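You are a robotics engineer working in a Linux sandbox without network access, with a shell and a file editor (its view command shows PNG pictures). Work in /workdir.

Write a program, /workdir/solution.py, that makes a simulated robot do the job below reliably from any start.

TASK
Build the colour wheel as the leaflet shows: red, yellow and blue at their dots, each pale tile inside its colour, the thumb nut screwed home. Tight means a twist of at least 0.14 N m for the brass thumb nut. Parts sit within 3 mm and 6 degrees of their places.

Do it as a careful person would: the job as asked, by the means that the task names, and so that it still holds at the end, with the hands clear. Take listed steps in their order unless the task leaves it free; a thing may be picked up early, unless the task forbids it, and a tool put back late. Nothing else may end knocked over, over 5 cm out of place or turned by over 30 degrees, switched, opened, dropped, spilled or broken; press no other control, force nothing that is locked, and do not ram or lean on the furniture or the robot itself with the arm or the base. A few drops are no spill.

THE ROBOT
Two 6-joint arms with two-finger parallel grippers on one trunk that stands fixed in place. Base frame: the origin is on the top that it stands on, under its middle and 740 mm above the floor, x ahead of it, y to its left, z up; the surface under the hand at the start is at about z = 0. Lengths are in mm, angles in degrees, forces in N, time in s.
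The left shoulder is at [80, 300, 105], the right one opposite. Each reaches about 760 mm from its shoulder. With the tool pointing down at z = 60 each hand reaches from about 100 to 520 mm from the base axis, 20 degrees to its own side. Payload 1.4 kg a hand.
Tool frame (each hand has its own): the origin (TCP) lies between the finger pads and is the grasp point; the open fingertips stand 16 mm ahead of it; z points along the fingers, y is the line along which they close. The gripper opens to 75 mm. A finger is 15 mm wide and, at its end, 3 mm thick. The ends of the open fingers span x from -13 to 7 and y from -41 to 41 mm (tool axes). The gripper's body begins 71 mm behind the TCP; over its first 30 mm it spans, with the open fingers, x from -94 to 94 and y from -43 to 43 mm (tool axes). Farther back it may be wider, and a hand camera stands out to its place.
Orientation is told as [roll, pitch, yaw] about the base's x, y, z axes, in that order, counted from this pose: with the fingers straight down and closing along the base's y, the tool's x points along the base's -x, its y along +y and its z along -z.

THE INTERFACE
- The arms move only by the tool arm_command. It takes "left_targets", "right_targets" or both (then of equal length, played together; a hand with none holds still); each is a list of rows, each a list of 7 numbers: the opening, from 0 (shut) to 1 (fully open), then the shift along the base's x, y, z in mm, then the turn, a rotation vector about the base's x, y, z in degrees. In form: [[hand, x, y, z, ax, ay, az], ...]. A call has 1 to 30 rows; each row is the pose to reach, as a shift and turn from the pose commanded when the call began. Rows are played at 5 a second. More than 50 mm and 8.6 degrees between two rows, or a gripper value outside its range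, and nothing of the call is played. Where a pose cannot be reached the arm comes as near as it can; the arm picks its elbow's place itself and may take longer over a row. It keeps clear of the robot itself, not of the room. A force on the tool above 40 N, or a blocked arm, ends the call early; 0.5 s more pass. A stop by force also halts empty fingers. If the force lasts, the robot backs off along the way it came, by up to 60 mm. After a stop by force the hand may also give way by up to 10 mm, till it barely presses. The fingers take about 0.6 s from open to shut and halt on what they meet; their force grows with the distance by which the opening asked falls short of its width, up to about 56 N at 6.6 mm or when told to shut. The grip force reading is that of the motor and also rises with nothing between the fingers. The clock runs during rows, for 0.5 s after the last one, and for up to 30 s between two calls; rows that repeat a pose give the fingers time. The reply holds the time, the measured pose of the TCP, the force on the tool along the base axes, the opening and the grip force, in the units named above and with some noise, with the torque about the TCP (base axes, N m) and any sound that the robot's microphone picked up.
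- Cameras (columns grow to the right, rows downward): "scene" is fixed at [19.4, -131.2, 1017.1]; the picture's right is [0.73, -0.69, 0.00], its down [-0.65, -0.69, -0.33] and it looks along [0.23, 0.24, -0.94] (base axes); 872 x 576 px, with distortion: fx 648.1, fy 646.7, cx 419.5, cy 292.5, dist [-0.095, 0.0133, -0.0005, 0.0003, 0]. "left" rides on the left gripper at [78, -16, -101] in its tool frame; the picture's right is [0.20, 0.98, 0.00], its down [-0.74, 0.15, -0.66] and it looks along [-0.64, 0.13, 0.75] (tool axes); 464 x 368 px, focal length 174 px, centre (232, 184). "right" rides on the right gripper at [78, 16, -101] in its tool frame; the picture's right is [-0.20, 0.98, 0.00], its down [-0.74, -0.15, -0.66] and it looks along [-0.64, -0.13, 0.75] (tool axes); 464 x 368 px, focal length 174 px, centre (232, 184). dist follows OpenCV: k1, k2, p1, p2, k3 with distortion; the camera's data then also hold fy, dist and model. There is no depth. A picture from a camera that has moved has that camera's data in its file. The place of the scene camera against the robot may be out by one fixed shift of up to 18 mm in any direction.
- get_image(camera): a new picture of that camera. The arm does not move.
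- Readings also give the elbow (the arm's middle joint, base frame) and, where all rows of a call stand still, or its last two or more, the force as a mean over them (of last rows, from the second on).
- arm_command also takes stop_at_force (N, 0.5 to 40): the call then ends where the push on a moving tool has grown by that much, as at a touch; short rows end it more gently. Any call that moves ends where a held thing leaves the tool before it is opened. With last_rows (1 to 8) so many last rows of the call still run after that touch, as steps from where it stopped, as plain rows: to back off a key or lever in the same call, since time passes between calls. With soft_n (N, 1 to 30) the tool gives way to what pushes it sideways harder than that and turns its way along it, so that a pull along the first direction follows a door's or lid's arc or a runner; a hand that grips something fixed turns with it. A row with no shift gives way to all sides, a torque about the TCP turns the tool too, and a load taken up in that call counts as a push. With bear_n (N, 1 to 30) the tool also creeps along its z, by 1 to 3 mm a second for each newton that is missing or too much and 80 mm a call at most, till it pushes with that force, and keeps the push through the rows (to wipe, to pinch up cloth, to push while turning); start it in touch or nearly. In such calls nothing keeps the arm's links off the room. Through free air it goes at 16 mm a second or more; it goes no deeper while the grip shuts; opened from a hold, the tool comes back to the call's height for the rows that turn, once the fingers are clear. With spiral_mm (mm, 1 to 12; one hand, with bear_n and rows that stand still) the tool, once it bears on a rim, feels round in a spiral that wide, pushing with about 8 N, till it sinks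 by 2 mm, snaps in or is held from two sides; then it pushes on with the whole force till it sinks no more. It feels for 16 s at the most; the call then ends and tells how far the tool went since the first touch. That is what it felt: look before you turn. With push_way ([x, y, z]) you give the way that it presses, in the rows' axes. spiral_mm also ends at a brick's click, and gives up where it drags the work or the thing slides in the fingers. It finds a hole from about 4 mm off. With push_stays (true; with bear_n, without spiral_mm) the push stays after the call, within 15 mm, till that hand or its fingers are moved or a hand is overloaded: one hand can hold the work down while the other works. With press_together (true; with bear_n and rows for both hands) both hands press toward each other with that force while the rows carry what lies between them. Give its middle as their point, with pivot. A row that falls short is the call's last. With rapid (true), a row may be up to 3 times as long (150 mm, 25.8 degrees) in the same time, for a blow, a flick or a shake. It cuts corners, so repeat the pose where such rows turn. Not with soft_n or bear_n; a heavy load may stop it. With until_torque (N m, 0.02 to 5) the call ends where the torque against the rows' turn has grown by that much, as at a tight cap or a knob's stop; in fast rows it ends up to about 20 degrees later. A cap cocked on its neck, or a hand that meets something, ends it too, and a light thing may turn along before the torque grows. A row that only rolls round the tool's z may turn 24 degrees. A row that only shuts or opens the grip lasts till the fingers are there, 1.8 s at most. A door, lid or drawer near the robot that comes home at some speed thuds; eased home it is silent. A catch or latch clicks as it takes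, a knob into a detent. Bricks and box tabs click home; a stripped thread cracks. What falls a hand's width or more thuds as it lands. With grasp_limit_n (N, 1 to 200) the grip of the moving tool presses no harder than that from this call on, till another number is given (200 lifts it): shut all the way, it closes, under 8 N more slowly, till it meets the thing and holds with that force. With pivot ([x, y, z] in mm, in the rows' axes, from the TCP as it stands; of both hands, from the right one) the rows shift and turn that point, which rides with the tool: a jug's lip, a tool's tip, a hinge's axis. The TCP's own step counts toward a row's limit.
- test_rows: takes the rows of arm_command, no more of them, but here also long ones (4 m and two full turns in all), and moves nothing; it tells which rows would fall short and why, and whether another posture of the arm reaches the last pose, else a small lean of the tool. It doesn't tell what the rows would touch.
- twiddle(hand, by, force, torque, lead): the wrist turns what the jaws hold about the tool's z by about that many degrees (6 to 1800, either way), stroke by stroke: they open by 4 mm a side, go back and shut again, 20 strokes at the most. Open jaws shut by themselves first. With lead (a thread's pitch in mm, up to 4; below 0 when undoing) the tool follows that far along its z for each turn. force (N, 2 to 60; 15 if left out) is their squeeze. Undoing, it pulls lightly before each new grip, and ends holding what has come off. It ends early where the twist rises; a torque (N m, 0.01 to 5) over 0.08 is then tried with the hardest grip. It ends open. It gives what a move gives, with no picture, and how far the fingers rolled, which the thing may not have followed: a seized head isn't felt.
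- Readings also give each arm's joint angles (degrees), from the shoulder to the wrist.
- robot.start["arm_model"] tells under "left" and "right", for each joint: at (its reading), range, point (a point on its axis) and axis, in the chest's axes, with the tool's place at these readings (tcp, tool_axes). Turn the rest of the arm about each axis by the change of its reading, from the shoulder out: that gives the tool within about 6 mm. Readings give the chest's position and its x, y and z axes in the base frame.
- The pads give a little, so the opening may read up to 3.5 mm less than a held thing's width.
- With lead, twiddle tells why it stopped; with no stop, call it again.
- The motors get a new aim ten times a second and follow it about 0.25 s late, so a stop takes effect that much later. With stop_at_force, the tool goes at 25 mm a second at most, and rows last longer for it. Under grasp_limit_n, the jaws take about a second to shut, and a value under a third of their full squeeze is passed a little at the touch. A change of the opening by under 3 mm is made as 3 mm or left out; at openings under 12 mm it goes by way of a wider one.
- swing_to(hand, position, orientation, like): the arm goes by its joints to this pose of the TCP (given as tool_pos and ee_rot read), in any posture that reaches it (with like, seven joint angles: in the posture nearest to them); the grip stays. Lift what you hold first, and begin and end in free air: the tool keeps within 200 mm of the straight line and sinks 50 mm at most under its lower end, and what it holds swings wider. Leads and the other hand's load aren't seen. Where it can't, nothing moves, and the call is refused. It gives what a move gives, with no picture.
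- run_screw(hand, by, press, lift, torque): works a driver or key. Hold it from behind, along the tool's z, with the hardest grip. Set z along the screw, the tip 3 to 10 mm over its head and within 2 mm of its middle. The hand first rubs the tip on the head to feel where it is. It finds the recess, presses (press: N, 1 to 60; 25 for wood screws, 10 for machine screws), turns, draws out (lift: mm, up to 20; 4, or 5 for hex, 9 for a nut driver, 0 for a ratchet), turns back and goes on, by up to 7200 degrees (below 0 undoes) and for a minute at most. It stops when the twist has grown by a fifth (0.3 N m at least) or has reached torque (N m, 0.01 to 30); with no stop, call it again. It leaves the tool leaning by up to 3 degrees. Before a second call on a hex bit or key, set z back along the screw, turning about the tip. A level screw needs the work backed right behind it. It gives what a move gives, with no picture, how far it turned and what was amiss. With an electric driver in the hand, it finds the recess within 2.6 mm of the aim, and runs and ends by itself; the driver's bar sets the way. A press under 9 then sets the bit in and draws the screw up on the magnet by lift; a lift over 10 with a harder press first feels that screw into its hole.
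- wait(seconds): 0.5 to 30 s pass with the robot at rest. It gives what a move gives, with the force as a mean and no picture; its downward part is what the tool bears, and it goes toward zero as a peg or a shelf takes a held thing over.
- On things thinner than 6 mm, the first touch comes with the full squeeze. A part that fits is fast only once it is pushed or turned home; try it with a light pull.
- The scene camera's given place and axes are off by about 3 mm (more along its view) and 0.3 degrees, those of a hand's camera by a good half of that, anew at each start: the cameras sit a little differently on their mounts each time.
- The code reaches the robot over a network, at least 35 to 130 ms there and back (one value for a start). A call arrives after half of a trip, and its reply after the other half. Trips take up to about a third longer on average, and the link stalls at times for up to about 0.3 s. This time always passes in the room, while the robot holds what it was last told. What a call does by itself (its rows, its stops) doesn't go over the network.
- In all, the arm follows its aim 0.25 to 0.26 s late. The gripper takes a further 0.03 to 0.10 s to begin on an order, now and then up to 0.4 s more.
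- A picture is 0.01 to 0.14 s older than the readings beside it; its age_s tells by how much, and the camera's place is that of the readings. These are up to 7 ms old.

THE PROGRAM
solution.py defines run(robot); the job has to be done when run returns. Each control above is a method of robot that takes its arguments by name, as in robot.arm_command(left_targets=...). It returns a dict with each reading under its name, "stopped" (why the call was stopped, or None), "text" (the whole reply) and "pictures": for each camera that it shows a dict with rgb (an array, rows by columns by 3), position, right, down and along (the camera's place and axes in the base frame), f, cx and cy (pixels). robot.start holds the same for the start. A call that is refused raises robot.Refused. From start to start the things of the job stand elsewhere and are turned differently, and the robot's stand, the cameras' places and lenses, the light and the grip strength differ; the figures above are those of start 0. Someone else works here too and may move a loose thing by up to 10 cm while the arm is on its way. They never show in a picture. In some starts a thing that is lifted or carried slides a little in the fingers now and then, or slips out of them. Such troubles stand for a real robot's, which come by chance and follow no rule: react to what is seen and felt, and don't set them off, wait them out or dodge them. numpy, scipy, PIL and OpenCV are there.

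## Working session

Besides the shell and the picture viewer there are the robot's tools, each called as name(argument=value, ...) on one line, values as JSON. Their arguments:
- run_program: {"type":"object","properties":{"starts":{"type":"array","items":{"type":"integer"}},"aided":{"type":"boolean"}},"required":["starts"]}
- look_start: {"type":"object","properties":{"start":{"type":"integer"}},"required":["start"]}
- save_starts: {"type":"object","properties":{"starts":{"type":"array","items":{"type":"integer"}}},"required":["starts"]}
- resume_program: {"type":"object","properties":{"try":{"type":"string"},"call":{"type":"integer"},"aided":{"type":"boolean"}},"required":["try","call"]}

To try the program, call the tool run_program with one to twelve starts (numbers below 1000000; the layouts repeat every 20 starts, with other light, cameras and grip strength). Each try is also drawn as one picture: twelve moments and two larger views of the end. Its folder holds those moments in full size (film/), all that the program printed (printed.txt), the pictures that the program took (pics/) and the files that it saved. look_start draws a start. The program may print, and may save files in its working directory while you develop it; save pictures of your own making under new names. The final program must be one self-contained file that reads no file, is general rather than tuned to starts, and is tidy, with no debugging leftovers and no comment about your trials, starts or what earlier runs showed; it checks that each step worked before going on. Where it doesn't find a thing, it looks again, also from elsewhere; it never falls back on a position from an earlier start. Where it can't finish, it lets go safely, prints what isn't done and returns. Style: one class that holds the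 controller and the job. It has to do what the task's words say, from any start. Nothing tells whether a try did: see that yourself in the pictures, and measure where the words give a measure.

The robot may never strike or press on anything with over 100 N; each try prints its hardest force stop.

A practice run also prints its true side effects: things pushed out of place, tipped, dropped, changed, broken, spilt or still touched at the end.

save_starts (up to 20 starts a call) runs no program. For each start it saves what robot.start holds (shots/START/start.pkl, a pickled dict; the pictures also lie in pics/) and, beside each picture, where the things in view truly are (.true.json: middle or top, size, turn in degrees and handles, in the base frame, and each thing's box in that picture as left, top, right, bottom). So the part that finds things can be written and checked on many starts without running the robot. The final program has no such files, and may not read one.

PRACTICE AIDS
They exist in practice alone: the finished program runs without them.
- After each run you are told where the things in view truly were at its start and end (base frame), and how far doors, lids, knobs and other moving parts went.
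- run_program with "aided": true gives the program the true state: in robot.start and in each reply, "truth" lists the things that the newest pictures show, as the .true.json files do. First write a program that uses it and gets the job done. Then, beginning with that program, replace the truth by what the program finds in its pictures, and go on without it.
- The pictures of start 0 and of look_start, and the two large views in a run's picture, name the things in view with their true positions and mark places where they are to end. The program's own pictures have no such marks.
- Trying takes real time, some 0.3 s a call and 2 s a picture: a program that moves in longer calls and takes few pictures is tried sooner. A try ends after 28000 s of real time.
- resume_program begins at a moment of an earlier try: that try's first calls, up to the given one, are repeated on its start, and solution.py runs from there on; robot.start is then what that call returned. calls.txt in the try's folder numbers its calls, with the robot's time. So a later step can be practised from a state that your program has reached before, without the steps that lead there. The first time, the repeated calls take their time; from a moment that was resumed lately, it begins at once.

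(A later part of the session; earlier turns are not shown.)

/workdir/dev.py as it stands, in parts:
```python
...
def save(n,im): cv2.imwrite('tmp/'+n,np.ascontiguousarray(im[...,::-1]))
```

```bash
cd /workdir && ls runs | sed 's/_.*//' | uniq -c | tr '\n' ';'; echo; grep -H "LOST\|STOPPED\|SLID\|DROP" runs/*/notes.txt | cut -c1-200; echo; grep -H "fingers" runs/*/printed.txt | cut -c1-160
```

```text
      1 002;      1 003;      2 004;      2 005;      3 006;      4 007;      6 008;      1 009;      1 010;      1 011;     12 012;      6 013;      6 014;     12 015;      1 016;     12 017;     12 018;      2 019;      1 020;      1 021;      1 022;      1 023;      1 024;      1 025;
runs/009_start1/notes.txt: 925.9 c312 p102 STOPPED the arm has no room for the strokes
runs/010_start1/notes.txt: 939.6 c400 p111 STOPPED stopped in row 21 (right hand): the held thing left the tool; the commanded pose is now the measured one
runs/011_start1/notes.txt:1013.5 c418 p114 STOPPED stopped in row 30 (right hand): the held thing left the tool; the commanded pose is now the measured one
runs/012_start24/notes.txt: 434.6 c186 p67 LOST pale blue tile 0.00 [249.74 -230.85 23.83]
runs/013_start20/notes.txt: 256.1 c104 p40 DROP large red tile [209.40 -6.30 78.90]
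runs/013_start20/notes.txt: 261.0 c105 p40 STOPPED SIMULATED DROP
runs/013_start20/notes.txt: 261.0 c105 p40 LOST large red tile 0.00 [210.11 7.77 53.43]
runs/013_start20/notes.txt: 453.2 c172 p58 DROP large purple tile [373.90 173.10 115.70]
runs/013_start20/notes.txt: 461.0 c173 p58 STOPPED SIMULATED DROP
runs/013_start20/notes.txt: 461.0 c174 p59 LOST large purple tile 0.00 [375.03 167.53 91.04]
runs/013_start20/notes.txt: 908.9 c366 p120 BOARD LOST
runs/013_start20/notes.txt: 942.2 c380 p123 DROP pale green tile [352.40 157.30 113.30]
runs/013_start20/notes.txt: 946.0 c381 p123 STOPPED SIMULATED DROP
runs/013_start20/notes.txt: 946.0 c382 p124 LOST pale green tile 0.00 [350.69 149.16 87.33]
runs/013_start20/notes.txt:1055.9 c431 p140 DROP pale orange tile [290.60 -71.50 81.20]
runs/013_start20/notes.txt:1060.4 c432 p140 STOPPED SIMULATED DROP
runs/013_start20/notes.txt:1060.4 c432 p140 LOST pale orange tile 0.00 [288.89 -67.93 53.35]
runs/013_start20/notes.txt:1152.0 c470 p152 BOARD LOST
runs/013_start20/notes.txt:1206.2 c494 p160 DROP spacer [375.30 124.40 86.40]
runs/013_start20/notes.txt:1211.2 c495 p160 STOPPED SIMULATED DROP
runs/013_start20/notes.txt:1212.5 c496 p160 LOST spacer 0.00 [373.76 112.20 73.84]
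runs/013_start20/notes.txt:1351.0 c559 p177 DROP pointer [373.20 124.30 111.80]
runs/013_start20/notes.txt:1358.4 c560 p177 STOPPED SIMULATED DROP
runs/013_start20/notes.txt:1358.4 c561 p178 LOST pointer 0.00 [372.09 115.60 91.94]
runs/013_start22/notes.txt: 463.6 c197 p69 DROP pale blue tile [234.60 -207.70 81.50]
runs/013_start22/notes.txt: 467.5 c198 p69 STOPPED SIMULATED DROP
runs/013_start22/notes.txt: 467.5 c199 p70 LOST pale blue tile 0.00 [232.62 -206.83 55.34]
runs/013_start22/notes.txt: 598.1 c250 p86 DROP pale yellow tile [137.10 -33.70 83.30]
runs/013_start22/notes.txt: 603.8 c251 p86 STOPPED SIMULATED DROP
runs/013_start22/notes.txt: 603.8 c251 p86 LOST pale yellow tile 0.00 [131.84 -28.74 54.60]
runs/013_start22/notes.txt: 893.3 c370 p127 DROP pale green tile [224.70 167.20 116.60]
runs/013_start22/notes.txt: 900.8 c371 p127 STOPPED SIMULATED DROP
runs/013_start22/notes.txt: 900.8 c372 p128 LOST pale green tile 0.00 [216.10 159.45 87.08]
runs/013_start22/notes.txt: 962.9 c402 p138 BOARD LOST
runs/013_start22/notes.txt:1016.6 c425 p145 DROP pale orange tile [266.90 67.60 120.90]
runs/013_start22/notes.txt:1019.6 c426 p145 STOPPED SIMULATED DROP
runs/013_start22/notes.txt:1024.2 c428 p146 LOST pale orange tile 0.00 [267.51 70.83 29.06]
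runs/013_start26/notes.txt: 128.9 c57 p23 DROP large blue tile [308.00 365.10 77.80]
runs/013_start26/notes.txt: 132.3 c58 p23 STOPPED SIMULATED DROP
runs/013_start26/notes.txt: 132.3 c59 p24 LOST large blue tile 0.00 [304.30 366.62 51.28]
runs/013_start26/notes.txt: 284.7 c117 p42 DROP large yellow tile [224.70 -4.20 118.50]
runs/013_start26/notes.txt: 292.6 c118 p42 STOPPED SIMULATED DROP
runs/013_start26/notes.txt: 292.6 c119 p43 LOST large yellow tile 0.00 [221.23 -13.92 91.07]
runs/013_start26/notes.txt: 636.3 c225 p77 DROP large purple tile [341.20 -12.90 108.20]
runs/013_start26/notes.txt: 643.0 c226 p77 STOPPED SIMULATED DROP
runs/013_start26/notes.txt: 643.0 c227 p78 LOST large purple tile 0.00 [346.17 -16.74 76.90]
runs/013_start26/notes.txt: 847.7 c286 p104 LOST large purple tile 0.00 [374.82 -65.59 22.26]
runs/013_start26/notes.txt: 884.8 c299 p108 LOST large purple tile 0.00 [379.22 -63.13 16.15]
runs/013_start29/notes.txt: 137.6 c61 p25 DROP large blue tile [318.20 51.80 42.10]
runs/013_start29/notes.txt: 144.2 c62 p25 STOPPED SIMULATED DROP
runs/013_start29/notes.txt: 217.6 c98 p38 DROP large red tile [435.70 -4.50 50.10]
runs/013_start29/notes.txt: 222.0 c99 p38 STOPPED SIMULATED DROP
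runs/013_start29/notes.txt: 397.9 c190 p74 DROP large green tile [279.40 -6.40 39.10]
runs/013_start29/notes.txt: 405.0 c191 p74 STOPPED SIMULATED DROP
runs/013_start29/notes.txt: 432.9 c203 p77 DROP large orange tile [437.90 318.60 41.80]
runs/013_start29/notes.txt: 435.6 c204 p77 STOPPED SIMULATED DROP
runs/013_start29/notes.txt: 440.3 c207 p79 BOARD LOST
runs/013_start29/notes.txt: 550.0 c259 p96 DROP pale blue tile [319.10 -196.80 91.20]
runs/013_start29/notes.txt: 554.1 c260 p96 STOPPED SIMULATED DROP
runs/013_start29/notes.txt: 554.1 c261 p97 LOST pale blue tile 0.00 [317.59 -194.90 65.32]
runs/013_start29/notes.txt: 660.9 c311 p114 BOARD LOST
runs/013_start29/notes.txt: 666.0 c314 p115 DROP pale yellow tile [338.40 -39.50 61.30]
runs/013_start29/notes.txt: 668.7 c315 p115 STOPPED SIMULATED DROP
runs/013_start29/notes.txt: 668.7 c316 p116 LOST pale yellow tile 0.00 [335.23 -41.08 34.26]
runs/013_start29/notes.txt: 919.9 c381 p138 STOPPED stopped in row 6 (left hand): the held thing left the tool; the commanded pose is now the measured one
runs/013_start29/notes.txt: 984.3 c418 p150 DROP pale red tile [323.70 138.80 101.00]
runs/013_start29/notes.txt: 988.4 c419 p150 STOPPED SIMULATED DROP
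runs/013_start29/notes.txt: 988.4 c420 p151 LOST pale red tile 0.00 [326.64 141.54 69.73]
runs/013_start29/notes.txt:1134.2 c488 p173 DROP pale green tile [350.00 -64.90 121.90]
runs/013_start29/notes.txt:1139.1 c489 p173 STOPPED SIMULATED DROP
runs/013_start29/notes.txt:1139.1 c490 p174 LOST pale green tile 0.00 [358.44 -63.16 91.40]
runs/013_start33/notes.txt: 127.6 c56 p22 DROP large blue tile [359.60 328.40 55.60]
runs/013_start33/notes.txt: 131.1 c57 p22 STOPPED SIMULATED DROP
runs/013_start33/notes.txt: 131.1 c58 p23 LOST large blue tile 0.00 [359.22 328.34 27.54]
runs/013_start33/notes.txt: 235.2 c103 p36 DROP large yellow tile [253.40 326.20 43.80]
runs/013_start33/notes.txt: 237.9 c104 p36 STOPPED SIMULATED DROP
runs/013_start33/notes.txt: 243.2 c107 p38 BOARD LOST
runs/013_start33/notes.txt: 384.2 c174 p60 DROP large purple tile [384.00 73.80 123.90]
runs/013_start33/notes.txt: 392.1 c175 p60 STOPPED SIMULATED DROP
runs/013_start33/notes.txt: 392.1 c176 p61 LOST large purple tile 0.00 [392.77 70.32 92.90]
runs/013_start33/notes.txt: 521.4 c233 p79 BOARD LOST
runs/013_start33/notes.txt: 858.7 c391 p132 DROP spacer [453.50 210.20 52.60]
runs/013_start33/notes.txt: 862.0 c392 p132 STOPPED SIMULATED DROP
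runs/013_start33/notes.txt: 862.0 c393 p133 LOST spacer 0.00 [454.20 215.24 26.58]
runs/013_start33/notes.txt: 974.7 c444 p148 BOARD LOST
runs/013_start33/notes.txt:1028.7 c467 p155 DROP thumb nut [398.80 -125.60 98.30]
runs/013_start33/notes.txt:1032.6 c468 p155 STOPPED SIMULATED DROP
runs/013_start33/notes.txt:1032.6 c469 p156 LOST thumb nut 0.00 [401.15 -129.84 78.26]
runs/013_start37/notes.txt: 130.3 c57 p23 DROP large blue tile [275.70 323.50 88.60]
runs/013_start37/notes.txt: 134.7 c58 p23 STOPPED SIMULATED DROP
runs/013_start37/notes.txt: 134.7 c59 p24 LOST large blue tile 0.00 [276.27 322.41 58.88]
runs/013_start37/notes.txt: 241.0 c106 p38 DROP large yellow tile [213.30 217.60 99.20]
runs/013_start37/notes.txt: 246.6 c107 p38 STOPPED SIMULATED DROP
runs/013_start37/notes.txt: 246.6 c108 p39 LOST large yellow tile 0.00 [213.95 217.52 69.61]
runs/014_start21/notes.txt: 131.8 c57 p23 DROP large blue tile [342.40 279.80 86.10]
runs/014_start21/notes.txt: 135.9 c58 p23 STOPPED SIMULATED DROP
runs/014_start21/notes.txt: 135.9 c59 p24 LOST large blue tile 0.00 [341.23 280.34 59.47]
runs/014_start21/notes.txt: 245.9 c107 p38 DROP large yellow tile [299.40 -66.80 120.90]
runs/014_start21/notes.txt: 253.6 c108 p38 STOPPED SIMULATED DROP
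runs/014_start21/notes.txt: 253.6 c109 p39 LOST large yellow tile 0.00 [300.00 -75.89 92.58]
runs/014_start23/notes.txt: 192.2 c81 p31 DROP large yellow tile [312.40 -52.50 37.30]
runs/014_start23/notes.txt: 197.8 c82 p31 STOPPED SIMULATED DROP
runs/014_start23/notes.txt: 199.6 c83 p31 LOST large yellow tile 0.00 [304.86 -66.93 24.22]
runs/014_start23/notes.txt: 327.2 c135 p46 DROP large red tile [414.60 -35.50 117.00]
runs/014_start23/notes.txt: 332.2 c136 p46 STOPPED SIMULATED DROP
runs/014_start23/notes.txt: 332.2 c137 p47 LOST large red tile 0.00 [413.26 -30.63 91.73]
runs/014_start23/notes.txt: 541.7 c224 p74 BOARD LOST
runs/014_start23/notes.txt: 676.7 c288 p96 DROP pale red tile [376.50 8.50 52.20]
runs/014_start23/notes.txt: 681.4 c289 p96 STOPPED SIMULATED DROP
runs/014_start23/notes.txt: 681.4 c290 p97 LOST pale red tile 0.00 [378.19 -4.41 28.76]
runs/014_start23/notes.txt:1016.6 c437 p142 BOARD LOST
runs/014_start44/notes.txt: 444.5 c178 p62 DROP large green tile [216.70 45.60 112.30]
runs/014_start44/notes.txt: 451.3 c179 p62 STOPPED SIMULATED DROP
runs/014_start44/notes.txt: 451.3 c180 p63 LOST large green tile 0.00 [220.45 71.44 86.23]
runs/014_start44/notes.txt: 833.5 c351 p118 DROP pale orange tile [317.80 -104.80 101.60]
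runs/014_start44/notes.txt: 839.4 c352 p118 STOPPED SIMULATED DROP
runs/014_start44/notes.txt: 839.4 c353 p119 LOST pale orange tile 0.00 [318.53 -106.39 73.27]
runs/014_start44/notes.txt: 895.8 c374 p127 LOST pale orange tile 0.00 [307.95 84.49 8.90]
runs/014_start44/notes.txt: 926.3 c386 p130 LOST pale orange tile 0.00 [308.27 84.51 17.19]
runs/014_start44/notes.txt: 953.2 c397 p133 LOST pale orange tile 0.00 [310.77 84.11 10.25]
runs/014_start44/notes.txt: 976.7 c407 p136 LOST pale orange tile 0.00 [318.18 84.26 8.43]
runs/014_start44/notes.txt:1002.5 c419 p140 LOST pale orange tile 0.00 [310.25 80.42 7.80]
runs/014_start44/notes.txt:1030.6 c431 p143 LOST pale orange tile 0.00 [305.86 89.03 21.38]
runs/014_start44/notes.txt:1070.2 c447 p147 LOST pale orange tile 0.00 [310.34 91.77 16.05]
runs/014_start44/notes.txt:1113.7 c464 p152 LOST pale orange tile 0.00 [305.47 85.96 8.74]
runs/014_start44/notes.txt:1149.1 c478 p156 LOST pale orange tile 0.00 [308.70 86.21 8.34]
runs/014_start44/notes.txt:1188.0 c492 p160 LOST pale orange tile 0.00 [307.20 95.36 8.68]
runs/014_start44/notes.txt:1221.1 c505 p164 LOST pale orange tile 0.00 [309.53 85.04 8.81]
runs/014_start44/notes.txt:1257.3 c518 p167 LOST pale orange tile 0.00 [305.88 92.95 14.54]
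runs/014_start44/notes.txt:1292.7 c530 p170 LOST pale orange tile 0.00 [307.08 85.27 10.60]
runs/014_start46/notes.txt: 163.2 c71 p29 DROP large blue tile [310.30 364.00 79.70]
runs/014_start46/notes.txt: 166.9 c72 p29 STOPPED SIMULATED DROP
runs/014_start46/notes.txt: 166.9 c73 p30 LOST large blue tile 0.00 [306.81 366.41 53.09]
runs/014_start46/notes.txt: 402.4 c173 p61 DROP large green tile [133.50 15.70 119.60]
runs/014_start46/notes.txt: 407.8 c174 p61 STOPPED SIMULATED DROP
runs/014_start46/notes.txt: 407.8 c175 p62 LOST large green tile 0.00 [144.66 8.33 91.09]
runs/014_start49/notes.txt: 175.0 c76 p30 DROP large yellow tile [307.40 183.60 92.20]
runs/014_start49/notes.txt: 179.6 c77 p30 STOPPED SIMULATED DROP
runs/014_start49/notes.txt: 179.6 c78 p31 LOST large yellow tile 0.00 [311.20 185.89 64.24]
runs/014_start49/notes.txt: 509.5 c214 p81 DROP large orange tile [442.60 191.80 94.80]
runs/014_start49/notes.txt: 513.6 c215 p81 STOPPED SIMULATED DROP
runs/014_start49/notes.txt: 513.6 c216 p82 LOST large orange tile 0.00 [443.21 192.04 63.88]
runs/014_start49/notes.txt: 633.3 c266 p96 DROP pale blue tile [344.30 -74.70 117.40]
runs/014_start49/notes.txt: 638.2 c267 p96 STOPPED SIMULATED DROP
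runs/014_start49/notes.txt: 638.2 c268 p97 LOST pale blue tile 0.00 [343.33 -71.16 91.99]
runs/014_start49/notes.txt: 920.9 c385 p138 DROP pale green tile [381.80 199.40 78.60]
runs/014_start49/notes.txt: 924.4 c386 p138 STOPPED SIMULATED DROP
runs/014_start49/notes.txt: 924.4 c387 p139 LOST pale green tile 0.00 [379.20 201.30 50.89]
runs/014_start57/notes.txt: 341.8 c145 p52 DROP large orange tile [386.70 369.90 52.70]
runs/014_start57/notes.txt: 345.0 c146 p52 STOPPED SIMULATED DROP
runs/014_start57/notes.txt: 345.0 c147 p53 LOST large orange tile 0.00 [384.24 367.51 23.40]
runs/014_start57/notes.txt: 488.8 c213 p74 DROP pale yellow tile [226.90 32.90 121.70]
runs/014_start57/notes.txt: 495.4 c214 p74 STOPPED SIMULATED DROP
runs/014_start57/notes.txt: 495.4 c215 p75 LOST pale yellow tile 0.00 [230.26 18.12 91.72]
runs/014_start57/notes.txt: 532.3 c230 p80 LOST pale yellow tile 0.00 [226.16 -2.98 20.70]
runs/014_start57/notes.txt: 720.6 c316 p107 DROP pale green tile [208.70 49.80 59.50]
runs/014_start57/notes.txt: 725.3 c317 p107 STOPPED SIMULATED DROP
runs/014_start57/notes.txt: 962.3 c425 p144 DROP pointer [236.10 70.50 92.70]
runs/014_start57/notes.txt: 967.2 c426 p144 STOPPED SIMULATED DROP
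runs/014_start57/notes.txt: 968.4 c427 p144 LOST pointer 0.00 [246.56 56.94 76.32]
runs/014_start57/notes.txt:1342.7 c575 p184 LOST pointer 13.00 [249.74 49.53 72.15]
runs/015_start61/notes.txt:   7.8 c4 p2 BOARD LOST
runs/015_start61/notes.txt:  20.2 c10 p5 BOARD LOST
runs/015_start64/notes.txt: 921.4 c412 p128 STOPPED stopped in row 5 (left hand): the held thing left the tool; the commanded pose is now the measured one
runs/015_start64/notes.txt: 921.4 c413 p129 LOST thumb nut 0.00 [207.56 -0.96 23.55]
runs/015_start64/notes.txt: 969.6 c432 p133 STOPPED stopped in row 5 (left hand): the held thing left the tool; the commanded pose is now the measured one
runs/015_start64/notes.txt: 969.6 c432 p133 LOST thumb nut 0.00 [206.31 4.17 51.11]

runs/018_start12000/printed.txt:The thumb nut isn't in the fingers.
```

```bash
cd /workdir && cat src/z_dev.py; sed -n 78,180p src/c_job.py; ls tmp | head -100
```

```text
def tilt_of(pose):
    return np.arccos(np.clip(abs(pose[2, 2]), 0, 1))




import pickle, traceback, time as _time, base64, zlib
np.set_printoptions(precision=2, suppress=True, linewidth=200)
def _fmt(v):
    if isinstance(v, (float, np.floating)): return '%.2f' % v
    if isinstance(v, (np.ndarray, list, tuple)):
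        try: return '[' + ' '.join('%.2f' % x for x in np.ravel(v)) + ']'
        except Exception: return str(v)
    return str(v)
def _shape_name(s): return None if s is None else [n for n in ('LARGE', 'SMALL', 'SPACER', 'POINTER', 'NUT') if globals()[n] is s][0]
class Proxy:
    def __init__(self, robot): self._r = robot; self.truth = robot.start.get('truth'); self.history = []
    def __getattr__(self, name): return getattr(self._r, name)
    def get_image(self, **k):
        r = self._r.get_image(**k); self.truth = r.get('truth'); self.history.append(self.truth); return r
    drop = 0
    def arm_command(self, **k):
        job = self.job
        key = [n for n in k if n.endswith('_targets')][0]; rows = k[key]
        if job.held and rows[0][0] == 0 and 'grasp_limit_n' not in k and job.held.name not in job.dropped and job.rng.random() < self.drop * (2.5 if len(rows) > 8 and job.held.near is not None and abs(np.array(rows)[:, 1:3]).max() > 40 else .5):
            job.dropped.append(job.held.name); n = job.rng.integers(1, min(28, len(rows)) + 1)
            r = self._r.arm_command(**{key: rows[:n] + [[.6] + rows[n - 1][1:]] * 2})
            r = dict(self._r.arm_command(**{key: [[0, 0, 0, 0, 0, 0, 0]] * 2})); r['stopped'] = 'SIMULATED DROP'
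            job.note('DROP', job.held.name, r[key[:-8] + '_tool_pos'])
            return r
        return self._r.arm_command(**k)
class Dev(ColourWheel):
    shift = 0
    def install(self, part):
        if self.rng.random() < self.shift:
            b = levelled(self.arms[0].board, LATTICE_Z); a = self.rng.uniform(0, 6.3); d = self.rng.uniform(20, 80)
            c = b @ level_pose(d * np.cos(a), d * np.sin(a), 0, self.rng.uniform(-.4, .4)) @ inverse(b)
            for arm in self.arms: arm.board = c @ arm.board
            self.note('SHIFT BOARD', d)
        super().install(part)
    def truth(self, part, pose):
        T = self.robot.truth or []
        T = T.get('things', []) if isinstance(T, dict) else T
        key = part.name.replace('pale', 'small pale')
        for t in T:
            if key in t['name']: return 'dz %.1f tilt %s' % (t['foot_top_z'][1] - pose[2, 3] - part.shape.top, t['tilt'])
    def __init__(self, robot):
        robot = Proxy(robot); robot.job = self; self.dropped = []; self.rng = np.random.default_rng(int(abs(robot.start['left_tool_pos'][0]) * 10) if 'left_tool_pos' in robot.start else 1)
        self.events = []; self.ncall = 0; self.npic = 0; self.out = open('notes.txt', 'w'); self.states = {}; self.t0 = _time.time()
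        if STATE is None: super().__init__(robot)
        else:
            self.robot, self.reply = robot, robot.start
            d = pickle.loads(zlib.decompress(base64.b64decode(STATE)))
            for p in d['parts']:
                p.shape = globals()[p.shape]
                if p.seen is not None: p.seen.shape = p.shape
            vars(self).update(d)
            if 'left_width' not in self.reply: self.reply = d['last_reply']
    def note(self, *a):
        print('%6.1f c%d p%d' % (self.reply['time_s'], self.ncall, self.npic), *map(_fmt, a), file=self.out, flush=True)
    def log(self, kind, *a):
        if kind == 'call':
            self.ncall += 1
            control, arm, args = a
            r = {k: v for k, v in self.reply.items() if k not in ('pictures', 'truth')}
            self.events.append(('call', self.ncall, control, arm.side, args, r, arm.joints))
            if self.reply['stopped']: self.note('STOPPED', self.reply['stopped'])
            elif 'short' in self.reply['text'] or 'reach' in self.reply['text']: self.note('TEXT', self.reply['text'][:300].replace('\n', ' | '))
        elif kind == 'view':
            self.ncall += 1; self.npic += 1
            arm, picture, view = a
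            self.events.append(('view', self.npic, arm.side, dict(f=picture['f'], cx=picture['cx'], cy=picture['cy'], white=arm.white), view.pose, self.tool(arm), self.width(arm), arm.joints, self.ncall))
        elif kind == 'fit':
            self.events.append(('fit', self.npic, _shape_name(a[0]), a[1].pose, a[1].share, a[1].count))
    def checkpoint(self, name):
        d = {k: v for k, v in vars(self).items() if k not in ('robot', 'reply', 'events', 'out', 'states', 't0', 'rng')}
        d['last_reply'] = {k: v for k, v in self.reply.items() if k not in ('pictures', 'truth')}
        shapes = [p.shape for p in self.parts]
        for p in self.parts:
            p.shape = _shape_name(p.shape)
            if p.seen is not None: p.seen.shape = None
        self.states[self.ncall] = (name, pickle.dumps(d))
        for p, s in zip(self.parts, shapes):
            p.shape = s
            if p.seen is not None: p.seen.shape = s
        self.note('CHECKPOINT', name)
def run(robot):
    job = Dev(robot)
    try:
        MAIN(job)
    except Exception:
        job.note(traceback.format_exc()); print(traceback.format_exc()[-300:])
    job.note('END real', _time.time() - job.t0)
    pickle.dump((job.events, job.states, job.robot.history), open('log.pkl', 'wb'))
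    print('time', job.reply['time_s'], 'placed', sum(p.placed for p in job.parts))
        self.far = 510.0                        # the leaflet stands beyond this x
        self.tight = False

    # ---------------------------------------------------------------------------------------- moving

    def call(self, control, arm, **arguments):
        """Use one of the robot's controls, and take over the arm's readings from its reply."""
        self.reply = getattr(self.robot, control)(**arguments)
        self.read_joints(arm, read_tool(self.reply, arm.side))
        self.log('call', control, arm, arguments)  #DEV

    def read_joints(self, arm, tool):
        """Take over the arm's joint readings, refined by the finer reading of its tool."""
        coarse = np.radians(self.reply[arm.side + "_joint angles"])[JOINTS]
        fine = solve(arm, tool, coarse)
        arm.joints = coarse if fine is None else fine

    def width(self, arm):
        return self.reply[arm.side + "_width"]

    def tool(self, arm):
        return true_tool(arm, arm.joints)

    def play(self, arm, path):
        """Send an arm along these joint readings, about one row for each. False if it was stopped."""
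        poses = [arm.aim]
        for pose in (forward(arm, joints)[0] for joints in path if joints is not None):
            last = poses[-1]
            shift, turn = pose[:3, 3] - last[:3, 3], turn_of(pose @ inverse(last))
            steps = int(max(np.linalg.norm(shift) / 48, np.linalg.norm(turn) / (8.3 * DEG))) + 1
            poses += [moved(last, shift * k / steps, turn * k / steps) for k in range(1, steps + 1)]
        poses.pop(0)
        while poses:
            rows = []
            while poses and len(rows) < 30:
                turn = turn_of(poses[0] @ inverse(arm.aim)) / DEG
                if np.linalg.norm(turn) > 165:
                    break
                last = poses.pop(0)
                rows.append(np.r_[arm.opening / OPEN, last[:3, 3] - arm.aim[:3, 3], turn].tolist())
            self.call("arm_command", arm, **{arm.side + "_targets": rows})
            arm.aim = last
            if self.reply["stopped"] or "out of reach" in self.reply["text"]:
                arm.aim = read_tool(self.reply, arm.side)
                return False
        return True

    def ease_along(self, arm, legs, fade=10):
        """Short moves, each a pose, the push there and a number of rows, with a dither against sticking."""
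        path = [solve(arm, arm.aim, arm.joints)]
        for pose, force, rows in legs:
            goal = joints_pushing(arm, pose, np.array(force, float))
            if goal is None or path[0] is None:
                return False
            path += list(np.linspace(path[-1], goal, rows + 1)[1:])
        path = path[1:] + path[-1:] * fade
        done = self.play(arm, [joints + DITHER * (-1) ** k * min(1, (len(path) - 1 - k) / fade)
                               for k, joints in enumerate(path)])
        self.note('ease miss', np.r_[self.tool(arm)[:3, 3] - pose[:3, 3], turn_of(self.tool(arm) @ inverse(pose)) / DEG], 'F', self.reply[arm.side + '_force'])  #DEV
        return done

    def ease_to(self, arm, tool):
        """A short move through free air, from which the arm's lag is learnt."""
        distance = np.linalg.norm(tool[:3, 3] - self.tool(arm)[:3, 3])
        if self.ease_along(arm, [(tool, (0, 0, 0), int(distance / 7) + 1)]):
            read = read_tool(self.reply, arm.side)
            lag = read[:3, 3] - arm.aim[:3, 3]
            arm.aim = moved(arm.aim, np.where(abs(lag) > 4, 0.8, [0.5, 0.5, 0.2]) * lag,
                            0.4 * turn_of(read @ inverse(arm.aim)))

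    def touch_down(self, arm, tool):
        """Lower the hand till it rests lightly on something that is expected at this pose."""
        for beyond in (7, 12):
            self.ease_along(arm, [(moved(tool, (0, 0, -beyond)), (0, 0, 0), 5)], 6)
            if self.tool(arm)[2, 3] > tool[2, 3] - beyond + 5:
                return True
        return False

    def vertical(self, arm, start, z, pace=20.0):
        """Joint readings that take the tool from a pose straight up or down to a height."""
        heights = np.linspace(start[2, 3], z, int(abs(z - start[2, 3]) / pace) + 2)[1:]
        return [joints_leaning(arm, at_height(start, height)) for height in heights]

    def cruising_height(self, arm, tool):
        """The TCP height at which the hand and its load pass over the knobs and, near it, over the post."""
        below, span = (self.held.shape.grip_z, max(50, self.held.shape.span)) if self.held else (16, 50)
        near = np.clip((span + 80 - gap(tool, arm.board)) / 50, 0, 1) if arm.board is not None else 1
        return below + 54 + 36 * near

    def travel(self, arm, goal):
        """Up, across and down to a tool pose. False if the arm didn't get there."""
        if arm.parked:
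            for other in self.arms:
                if not other.parked:
                    self.park(other)
        arm.parked = False
        here = self.tool(arm)
        above = [at_height(pose, max(pose[2, 3], self.cruising_height(arm, pose))) for pose in (here, goal)]
        first, last = (joints_leaning(arm, pose) for pose in above)
        if first is None or last is None:
            return False
        path = self.vertical(arm, here, above[0][2, 3]) + [first]
        steps = int(max(gap(here, goal) / 32, abs(last - first).max() / (7 * DEG))) + 2
104.png
112.png
a.png
all.txt
b.png
cal.pkl
cd.pkl
cd2.pkl
chaos.py
final_018.py
h_left.png
h_right.png
leaf.png
lf.py
m0.png
m12.png
m16.png
m4.png
m8.png
nh.py
notes.txt
poses.pkl
s0.png
s1.png
slip.py
snd.py
t1.py
t2.py
t3.py
t4.py
t5.py
tp0.txt
tp1.txt
tp2.txt
tp3.txt
unused.py
x
```

```bash
cd /workdir && grep -n -A16 "PLAN pale blue" runs/019_start12000/notes.txt | cut -c1-200 | head -60; echo; grep -n -A14 "PLAN pale blue" runs/019_start3001/notes.txt | cut -c1-200 | head -30; sed -n 466,520p src/c_job.py
```

```text
194: 512.4 c208 p70 PLAN pale blue tile right cost 3.90 yaw -15.00 lean 0.00 relay True [210.00 0.00]
195- 526.8 c212 p71 refit 0.89 116 [2.21 -1.08 -1.04] z 2.31 tilt 0.65 [216.90 0.18 0.86 0.00] 1.24
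196- 530.4 c213 p71 ease miss [0.68 0.40 0.73 -0.15 0.04 -0.11] F [-0.30 0.20 -0.40]
197- 530.4 c214 p72 refit 0.85 100 [0.73 -0.30 -0.38] z 1.93 tilt 0.94 [216.71 0.16 0.76 0.00] 1.65
198- 533.3 c215 p72 ease miss [-0.21 0.28 8.86 -0.01 -0.24 -0.07] F [-0.10 0.50 7.50]
199- 534.5 c216 p72 shut 11.40 touched True z 3.79 seen 1.93 off [-0.15 -0.07 0.10]
200- 536.1 c218 p73 grip 0.99 68 change [-0.11 -0.34 0.01 0.23 0.29 -1.01] at [0.14 -0.36 25.89] loose 1.00 [0.65 -0.37 26.10] [-0.25 3.31 1.76] true dz 0.4 tilt 1
201- 544.2 c220 p73 ease miss [1.50 0.97 7.12 0.50 -0.30 -0.03] F [-0.30 0.20 3.60]
202: 547.0 c222 p73 PLAN pale blue tile left cost 0.30 yaw -45.00 lean 0.00 relay False [355.72 149.41]
203- 557.4 c225 p74 refit 0.75 114 [-2.15 -5.42 1.56] z 1.68 tilt 1.08 [292.78 0.15 0.59 0.00] 24.62
204- 561.2 c226 p74 ease miss [0.77 -0.64 1.13 -0.03 -0.31 -0.05] F [0.50 -0.20 -0.40]
205- 561.2 c227 p75 refit 0.68 103 [1.16 -0.04 -1.45] z 0.23 tilt 1.15 [219.75 0.29 0.49 0.00] 0.04
206- 564.2 c228 p75 ease miss [-0.02 -0.91 8.23 -0.51 -0.13 -0.12] F [-0.30 -0.30 3.30]
207- 565.4 c229 p75 shut 11.40 touched True z 1.46 seen 0.23 off [0.06 1.35 0.01]
208- 567.0 c231 p76 grip 0.82 71 change [-0.34 0.29 -0.02 -0.23 -0.20 -0.04] at [1.36 -0.03 26.00] loose 0.89 [1.18 -0.06 25.53] [-0.29 -2.45 -0.35] true dz -1.8 tilt 1
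209- 574.8 c234 p77 grip 0.79 71 change [-0.08 0.37 0.06 0.15 0.20 0.90] at [1.24 0.20 25.93] loose 0.86 [1.68 0.09 26.58] [0.18 4.35 -1.40] true dz 1.9 tilt 6
210- 574.8 c234 p77 board 0.89 281 [373.85 117.84 19.35] [0.46 0.01 0.78]
211- 574.8 c234 p77 lineup [4.26 -0.42 59.65 -1.20 4.51 0.18]
212- 580.4 c236 p77 ease miss [0.25 0.34 -0.23 -0.05 0.07 -0.07] F [-1.10 -0.10 -0.20]
213- 580.4 c237 p78 grip 0.85 73 change [-0.37 0.87 0.05 -0.24 -0.12 -0.12] at [1.79 0.35 25.93] loose 0.89 [2.18 -0.04 24.16] [0.35 -2.66 -0.11] true dz 2.2 tilt 10
214- 580.4 c237 p78 board 0.91 244 [372.11 116.16 19.07] [0.51 0.15 0.40]
215- 580.4 c237 p78 lineup [0.39 -2.17 0.26 -0.44 -0.20 -0.69]
216- 583.4 c238 p78 ease miss [-0.07 0.49 -1.72 0.07 0.08 -0.06] F [0.00 -0.30 -0.50]
217- 583.4 c239 p79 grip 0.92 73 change [-0.42 0.89 0.06 -0.23 -0.16 -0.25] at [1.84 0.33 25.92] loose 0.94 [2.15 0.05 24.48] [0.34 -2.32 0.19] true dz 1.8 tilt 10
218- 583.4 c239 p79 board 0.92 251 [372.12 116.75 19.32] [0.52 0.13 0.47]

188: 386.9 c167 p61 PLAN pale blue tile right cost 0.16 yaw 15.00 lean 0.00 relay False [320.05 29.22]
189- 401.1 c171 p62 refit 0.78 103 [4.01 -1.18 -1.58] z -0.23 tilt 0.77 [217.55 0.26 0.58 0.00] 0.05
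190- 404.9 c172 p62 ease miss [-0.99 -0.06 -0.30 0.03 0.19 -0.20] F [-0.20 0.60 -0.40]
191- 404.9 c173 p63 refit 0.77 81 [1.78 0.64 -0.61] z -0.84 tilt 0.98 [217.80 0.28 0.54 0.00] 0.00
192- 407.9 c174 p63 ease miss [0.91 -0.05 0.01 -0.07 -0.01 0.12] F [0.00 -0.40 -0.50]
193- 407.9 c175 p64 refit 0.79 85 [-1.99 -0.49 1.36] z 0.52 tilt 0.37 [217.40 0.29 0.57 0.00] 0.02
194- 410.8 c176 p64 ease miss [1.49 0.90 9.96 0.22 -0.71 -0.29] F [-1.40 1.70 11.10]
195- 412.0 c177 p64 shut 11.30 touched True z 3.48 seen 0.52 off [-0.70 1.23 -0.39]
196- 413.6 c179 p65 grip 0.97 65 change [-2.96 -1.09 0.12 -0.01 0.40 1.90] at [3.50 -0.31 26.27] loose 0.97 [3.84 -0.30 26.31] [0.06 2.85 -1.95] true dz -0.3 tilt 1
197- 418.3 c181 p66 grip 0.77 64 change [-2.85 -0.91 0.04 -0.01 0.17 2.63] at [3.35 -0.17 26.35] loose 0.81 [3.56 -0.12 26.42] [0.04 1.59 -2.73] true dz 1.3 tilt 10
198- 418.3 c181 p66 board 0.94 248 [337.50 -3.68 20.18] [0.42 0.24 -1.13]
199- 418.3 c181 p66 lineup [9.86 2.62 62.41 -0.86 0.11 0.57]
200- 424.1 c183 p66 ease miss [-0.63 -0.26 0.90 -0.12 -0.09 0.04] F [-0.20 -0.40 -0.30]
201- 424.1 c184 p67 grip 0.76 66 change [-3.55 -1.09 0.08 -0.03 0.01 1.70] at [4.07 -0.16 26.31] loose 0.77 [4.35 -0.09 25.48] [0.06 -0.47 -1.74] true dz 0.7 tilt 9
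202- 424.1 c184 p67 board 0.95 241 [337.75 -3.94 20.47] [0.44 0.19 -1.23]
        """Bring a lying part's pose up to date if it is still there, give or take the slack."""
        thing, play = part.seen, ASKEW if part.fallen else FLAT
        steps = {0, -slack, slack}
        fit = max((fit_edges(view, part.shape, moved(thing.pose, shift), (8, 8, *play, 8), (6, 4, 2.5, 1.5, 1.5))
                   for shift in product(steps, steps, steps if part.fallen else [0])), key=share_of)
        colour = colour_of(view, part.shape, fit.pose)
        self.note('refit', fit.share, fit.count, offset_of(inverse(thing.pose) @ fit.pose)[:3], 'z', fit.pose[2, 3], 'tilt', tilt_of(fit.pose) / DEG, colour[0], colour_misfit(part, [colour]))  #DEV
        self.log('fit', part.shape, fit)  #DEV
        if fit.share < part.shape.least or fit.count < 30 or colour_misfit(part, [colour]) > 25:
            return False
        thing.pose, thing.colours = fit.pose if part.fallen else levelled(fit.pose), thing.colours + [colour]
        return True

    def approach(self, arm, part, grasp):
        """Bring the open fingers just above a part's grip, following it in pictures. False if it isn't there."""
        def above(height):
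            return moved(levelled(thing.pose) @ grasp, (0, 0, height))

        thing = part.seen
        arm.opening, part.near = 2 * part.shape.radius + 11, thing.pose[:2, 3]
        self.travel(arm, above(32))
        view = self.look(arm)
        if not self.refit(view, part, 9):
            self.note('MOVED', part.name)  #DEV
            part.seen = None
            self.recognise(arm, view)
            return False
        if gap(self.tool(arm), above(32)) > 7:
            self.ease_to(arm, above(28))
        for tolerance in (2.5, 2.5, 4):
            self.ease_to(arm, above(8))
            self.refit(self.look(arm), part, 0)
            if gap(self.tool(arm), above(8)) < tolerance:
                self.share_out()
                return part.seen is thing
        self.note('NO APPROACH')  #DEV
        return False

    def pick(self, arm, part, grasp):
        """Feel for the height of a part that the fingers are above, and lift it. False if that fails."""
        shape, lying = part.shape, levelled(part.seen.pose)
        resting = moved(grasp, (0, 0, TIP - shape.grip_z if shape.hole else 0))
        touched = self.touch_down(arm, lying @ resting)
        felt = self.tool(arm)[2, 3] - resting[2, 3]
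        if felt > lying[2, 3] + (12 if part.fallen else 7):
            self.note('BLOCKED', felt - lying[2, 3])  #DEV
            return False
        if touched:
            lying[2, 3] = felt
        if shape.hole or not touched:
            self.ease_to(arm, lying @ grasp)
        self.set_jaws(arm, 0, grasp_limit_n=200)
        self.held, self.taken = part, inverse(self.tool(arm)) @ lying
        self.note('shut', self.width(arm), 'touched', touched, 'z', lying[2, 3], 'seen', part.seen.pose[2, 3], 'off', (grasp @ self.taken)[:3, 3])  #DEV
        self.taken[1, 3] = 0
```

```bash
cd /workdir && ls runs/018_start9009/pics | grep png | tr '\n' ' ' | cut -c1-1500; echo; ls runs/018_start10015/pics | grep png | tr '\n' ' ' | cut -c1-1500; python3 - <<'E'
from PIL import Image, ImageDraw
names="253_right 255_right 257_right 259_right 262_right 264_right 268_right 276_left 278_left 280_left 282_left 286_left".split()
W,H=464,260
sheet=Image.new('RGB',(W*3,H*4))
for k,n in enumerate(names):
    im=Image.open(f'runs/018_start12000/pics/{n}.png').convert('RGB').crop((116,80,348,210)).resize((W,H),Image.BICUBIC)
    ImageDraw.Draw(im).text((4,4),n,fill=(255,0,0))
    sheet.paste(im,((k%3)*W,(k//3)*H))
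sheet.save('tmp/a.png')
E
```

```text
000_left.png 000_right.png 000_scene.png 002_left.png 005_left.png 007_left.png 010_left.png 012_left.png 019_left.png 023_left.png 026_left.png 028_left.png 031_left.png 035_right.png 038_right.png 040_right.png 043_right.png 045_right.png 051_right.png 055_right.png 058_right.png 060_right.png 063_right.png 067_left.png 069_left.png 074_left.png 077_left.png 080_left.png 085_left.png 088_left.png 090_left.png 095_left.png 097_left.png 101_left.png 106_left.png 110_right.png 112_right.png 116_right.png 119_right.png 122_right.png 127_right.png 129_right.png 131_right.png 136_right.png 138_right.png 142_right.png 146_right.png 149_right.png 151_right.png 155_right.png 159_right.png 162_right.png 164_right.png 169_right.png 175_left.png 177_left.png 181_left.png 183_left.png 187_left.png 189_left.png 193_left.png 198_right.png 200_right.png 202_right.png 205_right.png 207_right.png 211_right.png 213_right.png 216_right.png 219_right.png 223_right.png 226_right.png 228_right.png 233_right.png 235_right.png 238_right.png 243_right.png 246_left.png 248_left.png 252_left.png 255_left.png 258_left.png 262_left.png 264_left.png 266_left.png 271_left.png 273_left.png 276_left.png 280_left.png 283_left.png 285_left.png 289_left.png 292_left.png 295_left.png 300_left.png 305_right.png 307_right.png 311_right.png 315_right.png 318_right.png 322_right.png 325_left.png 328_left.png 333_left.png 335_left.png 337_left.png 343_left.png 348_right.png 350_right.png 355_right.png 357_right.png 

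000_left.png 000_right.png 000_scene.png 002_left.png 005_left.png 007_left.png 010_left.png 012_left.png 018_left.png 022_left.png 025_left.png 027_left.png 030_left.png 035_right.png 038_right.png 040_right.png 043_right.png 045_right.png 051_right.png 054_right.png 057_right.png 060_right.png 062_right.png 066_left.png 069_left.png 073_left.png 076_left.png 079_left.png 082_left.png 087_left.png 089_left.png 092_left.png 096_left.png 099_left.png 102_left.png 107_left.png 111_right.png 113_right.png 117_right.png 120_right.png 123_right.png 128_right.png 130_right.png 132_right.png 135_right.png 139_right.png 141_right.png 145_right.png 149_right.png 152_right.png 154_right.png 158_right.png 166_left.png 169_left.png 173_left.png 175_left.png 179_left.png 183_left.png 185_left.png 188_left.png 192_left.png 195_left.png 199_left.png 203_left.png 208_right.png 210_right.png 214_right.png 216_right.png 220_right.png 224_right.png 226_right.png 235_right.png 237_right.png 242_right.png 244_right.png 247_right.png 249_right.png 254_right.png 258_right.png 261_right.png 264_right.png 268_right.png 271_right.png 274_right.png 279_right.png 283_left.png 285_left.png 289_left.png 293_left.png 296_left.png 298_left.png 302_left.png 305_left.png 308_left.png 312_left.png 315_left.png 318_left.png 323_left.png 325_left.png 327_left.png 331_left.png 333_left.png 336_left.png 341_left.png 344_right.png 346_right.png 350_right.png 352_right.png 356_right.png 360_right.png 364_left.png 36
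```

View /workdir/tmp/a.png

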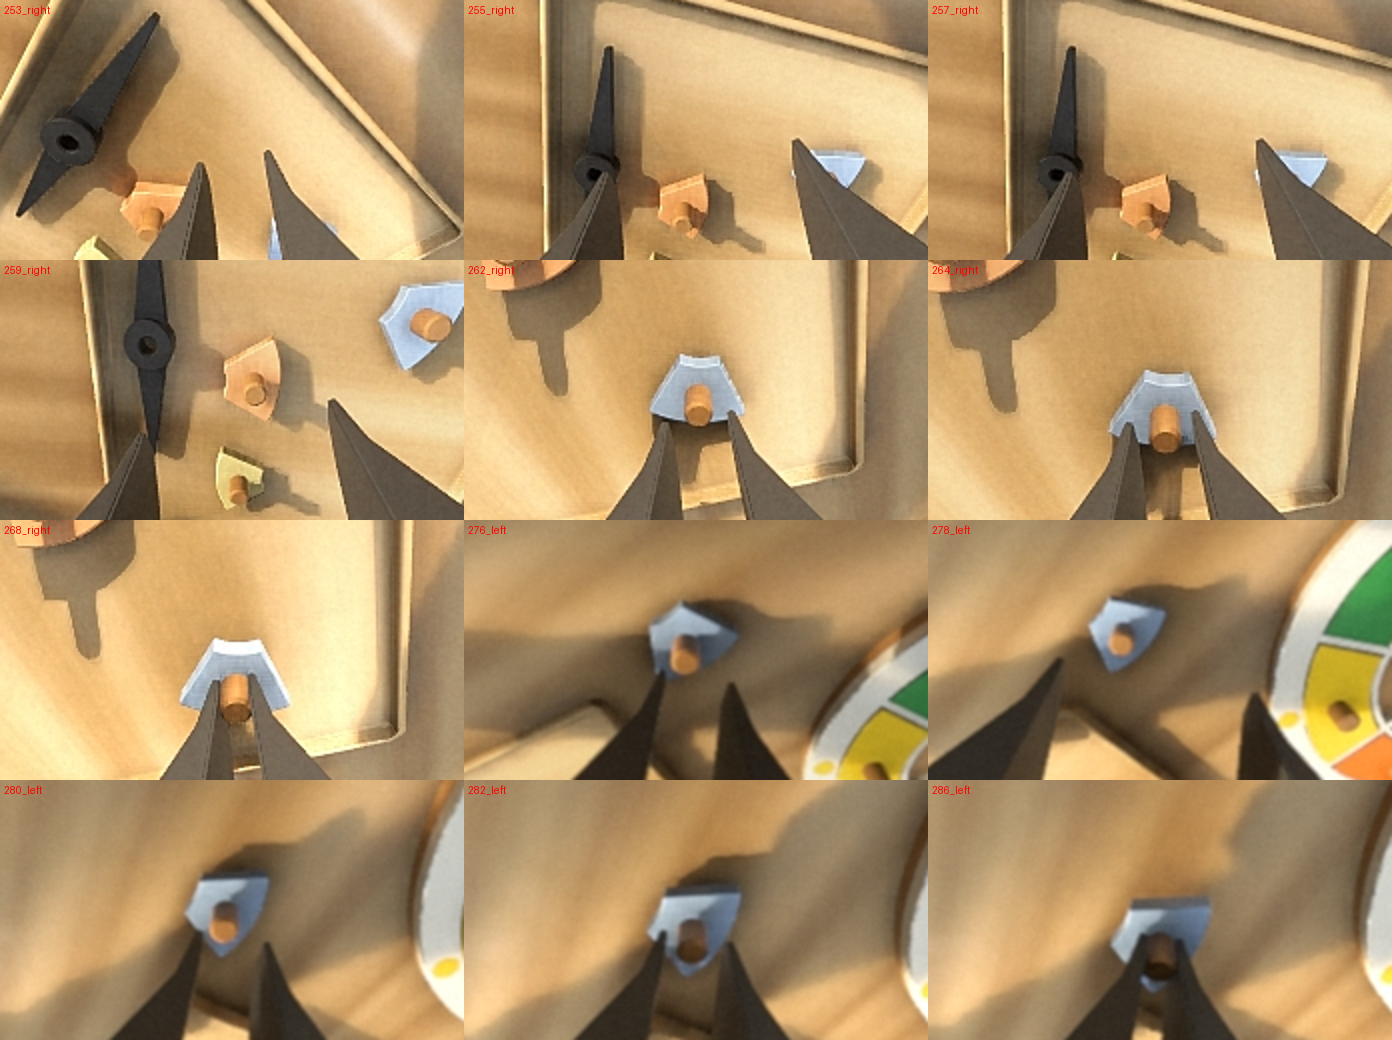

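```bash
cd /workdir && rm -rf src_v5 && cp -r src src_v5 && grep -n "self.call(\|done = \|return done\|view = make_view\|return view$" src/c_job.py && sed -n 204,218p src/c_job.py && grep -n -A16 "def touch_rim" src/c_job.py && grep -n -A5 "def set_jaws" src/c_job.py
```

```text
118:            self.call("arm_command", arm, **{arm.side + "_targets": rows})
134:        done = self.play(arm, [joints + DITHER * (-1) ** k * min(1, (len(path) - 1 - k) / fade)
137:        return done
198:        self.call("arm_command", arm, **{arm.side + "_targets": [[opening / OPEN, 0, 0, 0, 0, 0, 0]] * 2}, **options)
213:        view = make_view(picture, tool @ true_mount(arm), tool, self.width(arm) + 1, arm.white)
215:        return view
251:                return view
325:        done = self.touch_down(arm, tool) and self.find_board(arm, self.look(arm))
327:        return done
789:        undone = [f"the {part.name} isn't in its place" for part in self.parts if not part.placed]
        arm.parked = True

    # --------------------------------------------------------------------------------------- looking

    def look(self, arm):
        """A new view from an arm's camera."""
        picture = self.robot.get_image(camera=arm.side)["pictures"][arm.side]
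        self.read_joints(arm, read_camera(picture) @ inverse(arm.mount))
        tool = self.tool(arm)
        view = make_view(picture, tool @ true_mount(arm), tool, self.width(arm) + 1, arm.white)
        self.log('view', arm, picture, view)  #DEV
        return view

    def fit_board(self, view, pose, spread):
        """Refine the board's pose on the edges that its tiles leave in sight."""
317:    def touch_rim(self, arm):
318-        """Rest the shut fingertips on the board's rim and look at the board from there."""
319-        heading = bearing(arm, arm.board)
320-        x, y = arm.board[:2, 3] - DOT_RADIUS * np.array([np.cos(heading), np.sin(heading)])
321-        tool = upright(x, y, LATTICE_Z + TIP, heading)
322-        arm.opening = 0
323-        self.travel(arm, moved(tool, (0, 0, 20)))
324-        self.ease_to(arm, moved(tool, (0, 0, 9)))
325-        done = self.touch_down(arm, tool) and self.find_board(arm, self.look(arm))
326-        self.note('rim', done, (inverse(arm.board) @ self.tool(arm))[:3, 3])  #DEV
327-        return done
328-
329-    def recognise(self, arm, view):
330-        """Add the loose things in a picture to those seen before."""
331-        loose = [part for part in self.parts if not part.placed]
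332-        fits = []
333-        for shape in (LARGE, SMALL, SPACER, POINTER, NUT):
195:    def set_jaws(self, arm, opening, **options):
196-        """Open or shut the jaws while the hand stands still."""
197-        arm.opening = opening
198-        self.call("arm_command", arm, **{arm.side + "_targets": [[opening / OPEN, 0, 0, 0, 0, 0, 0]] * 2}, **options)
199-
200-    def park(self, arm):
```

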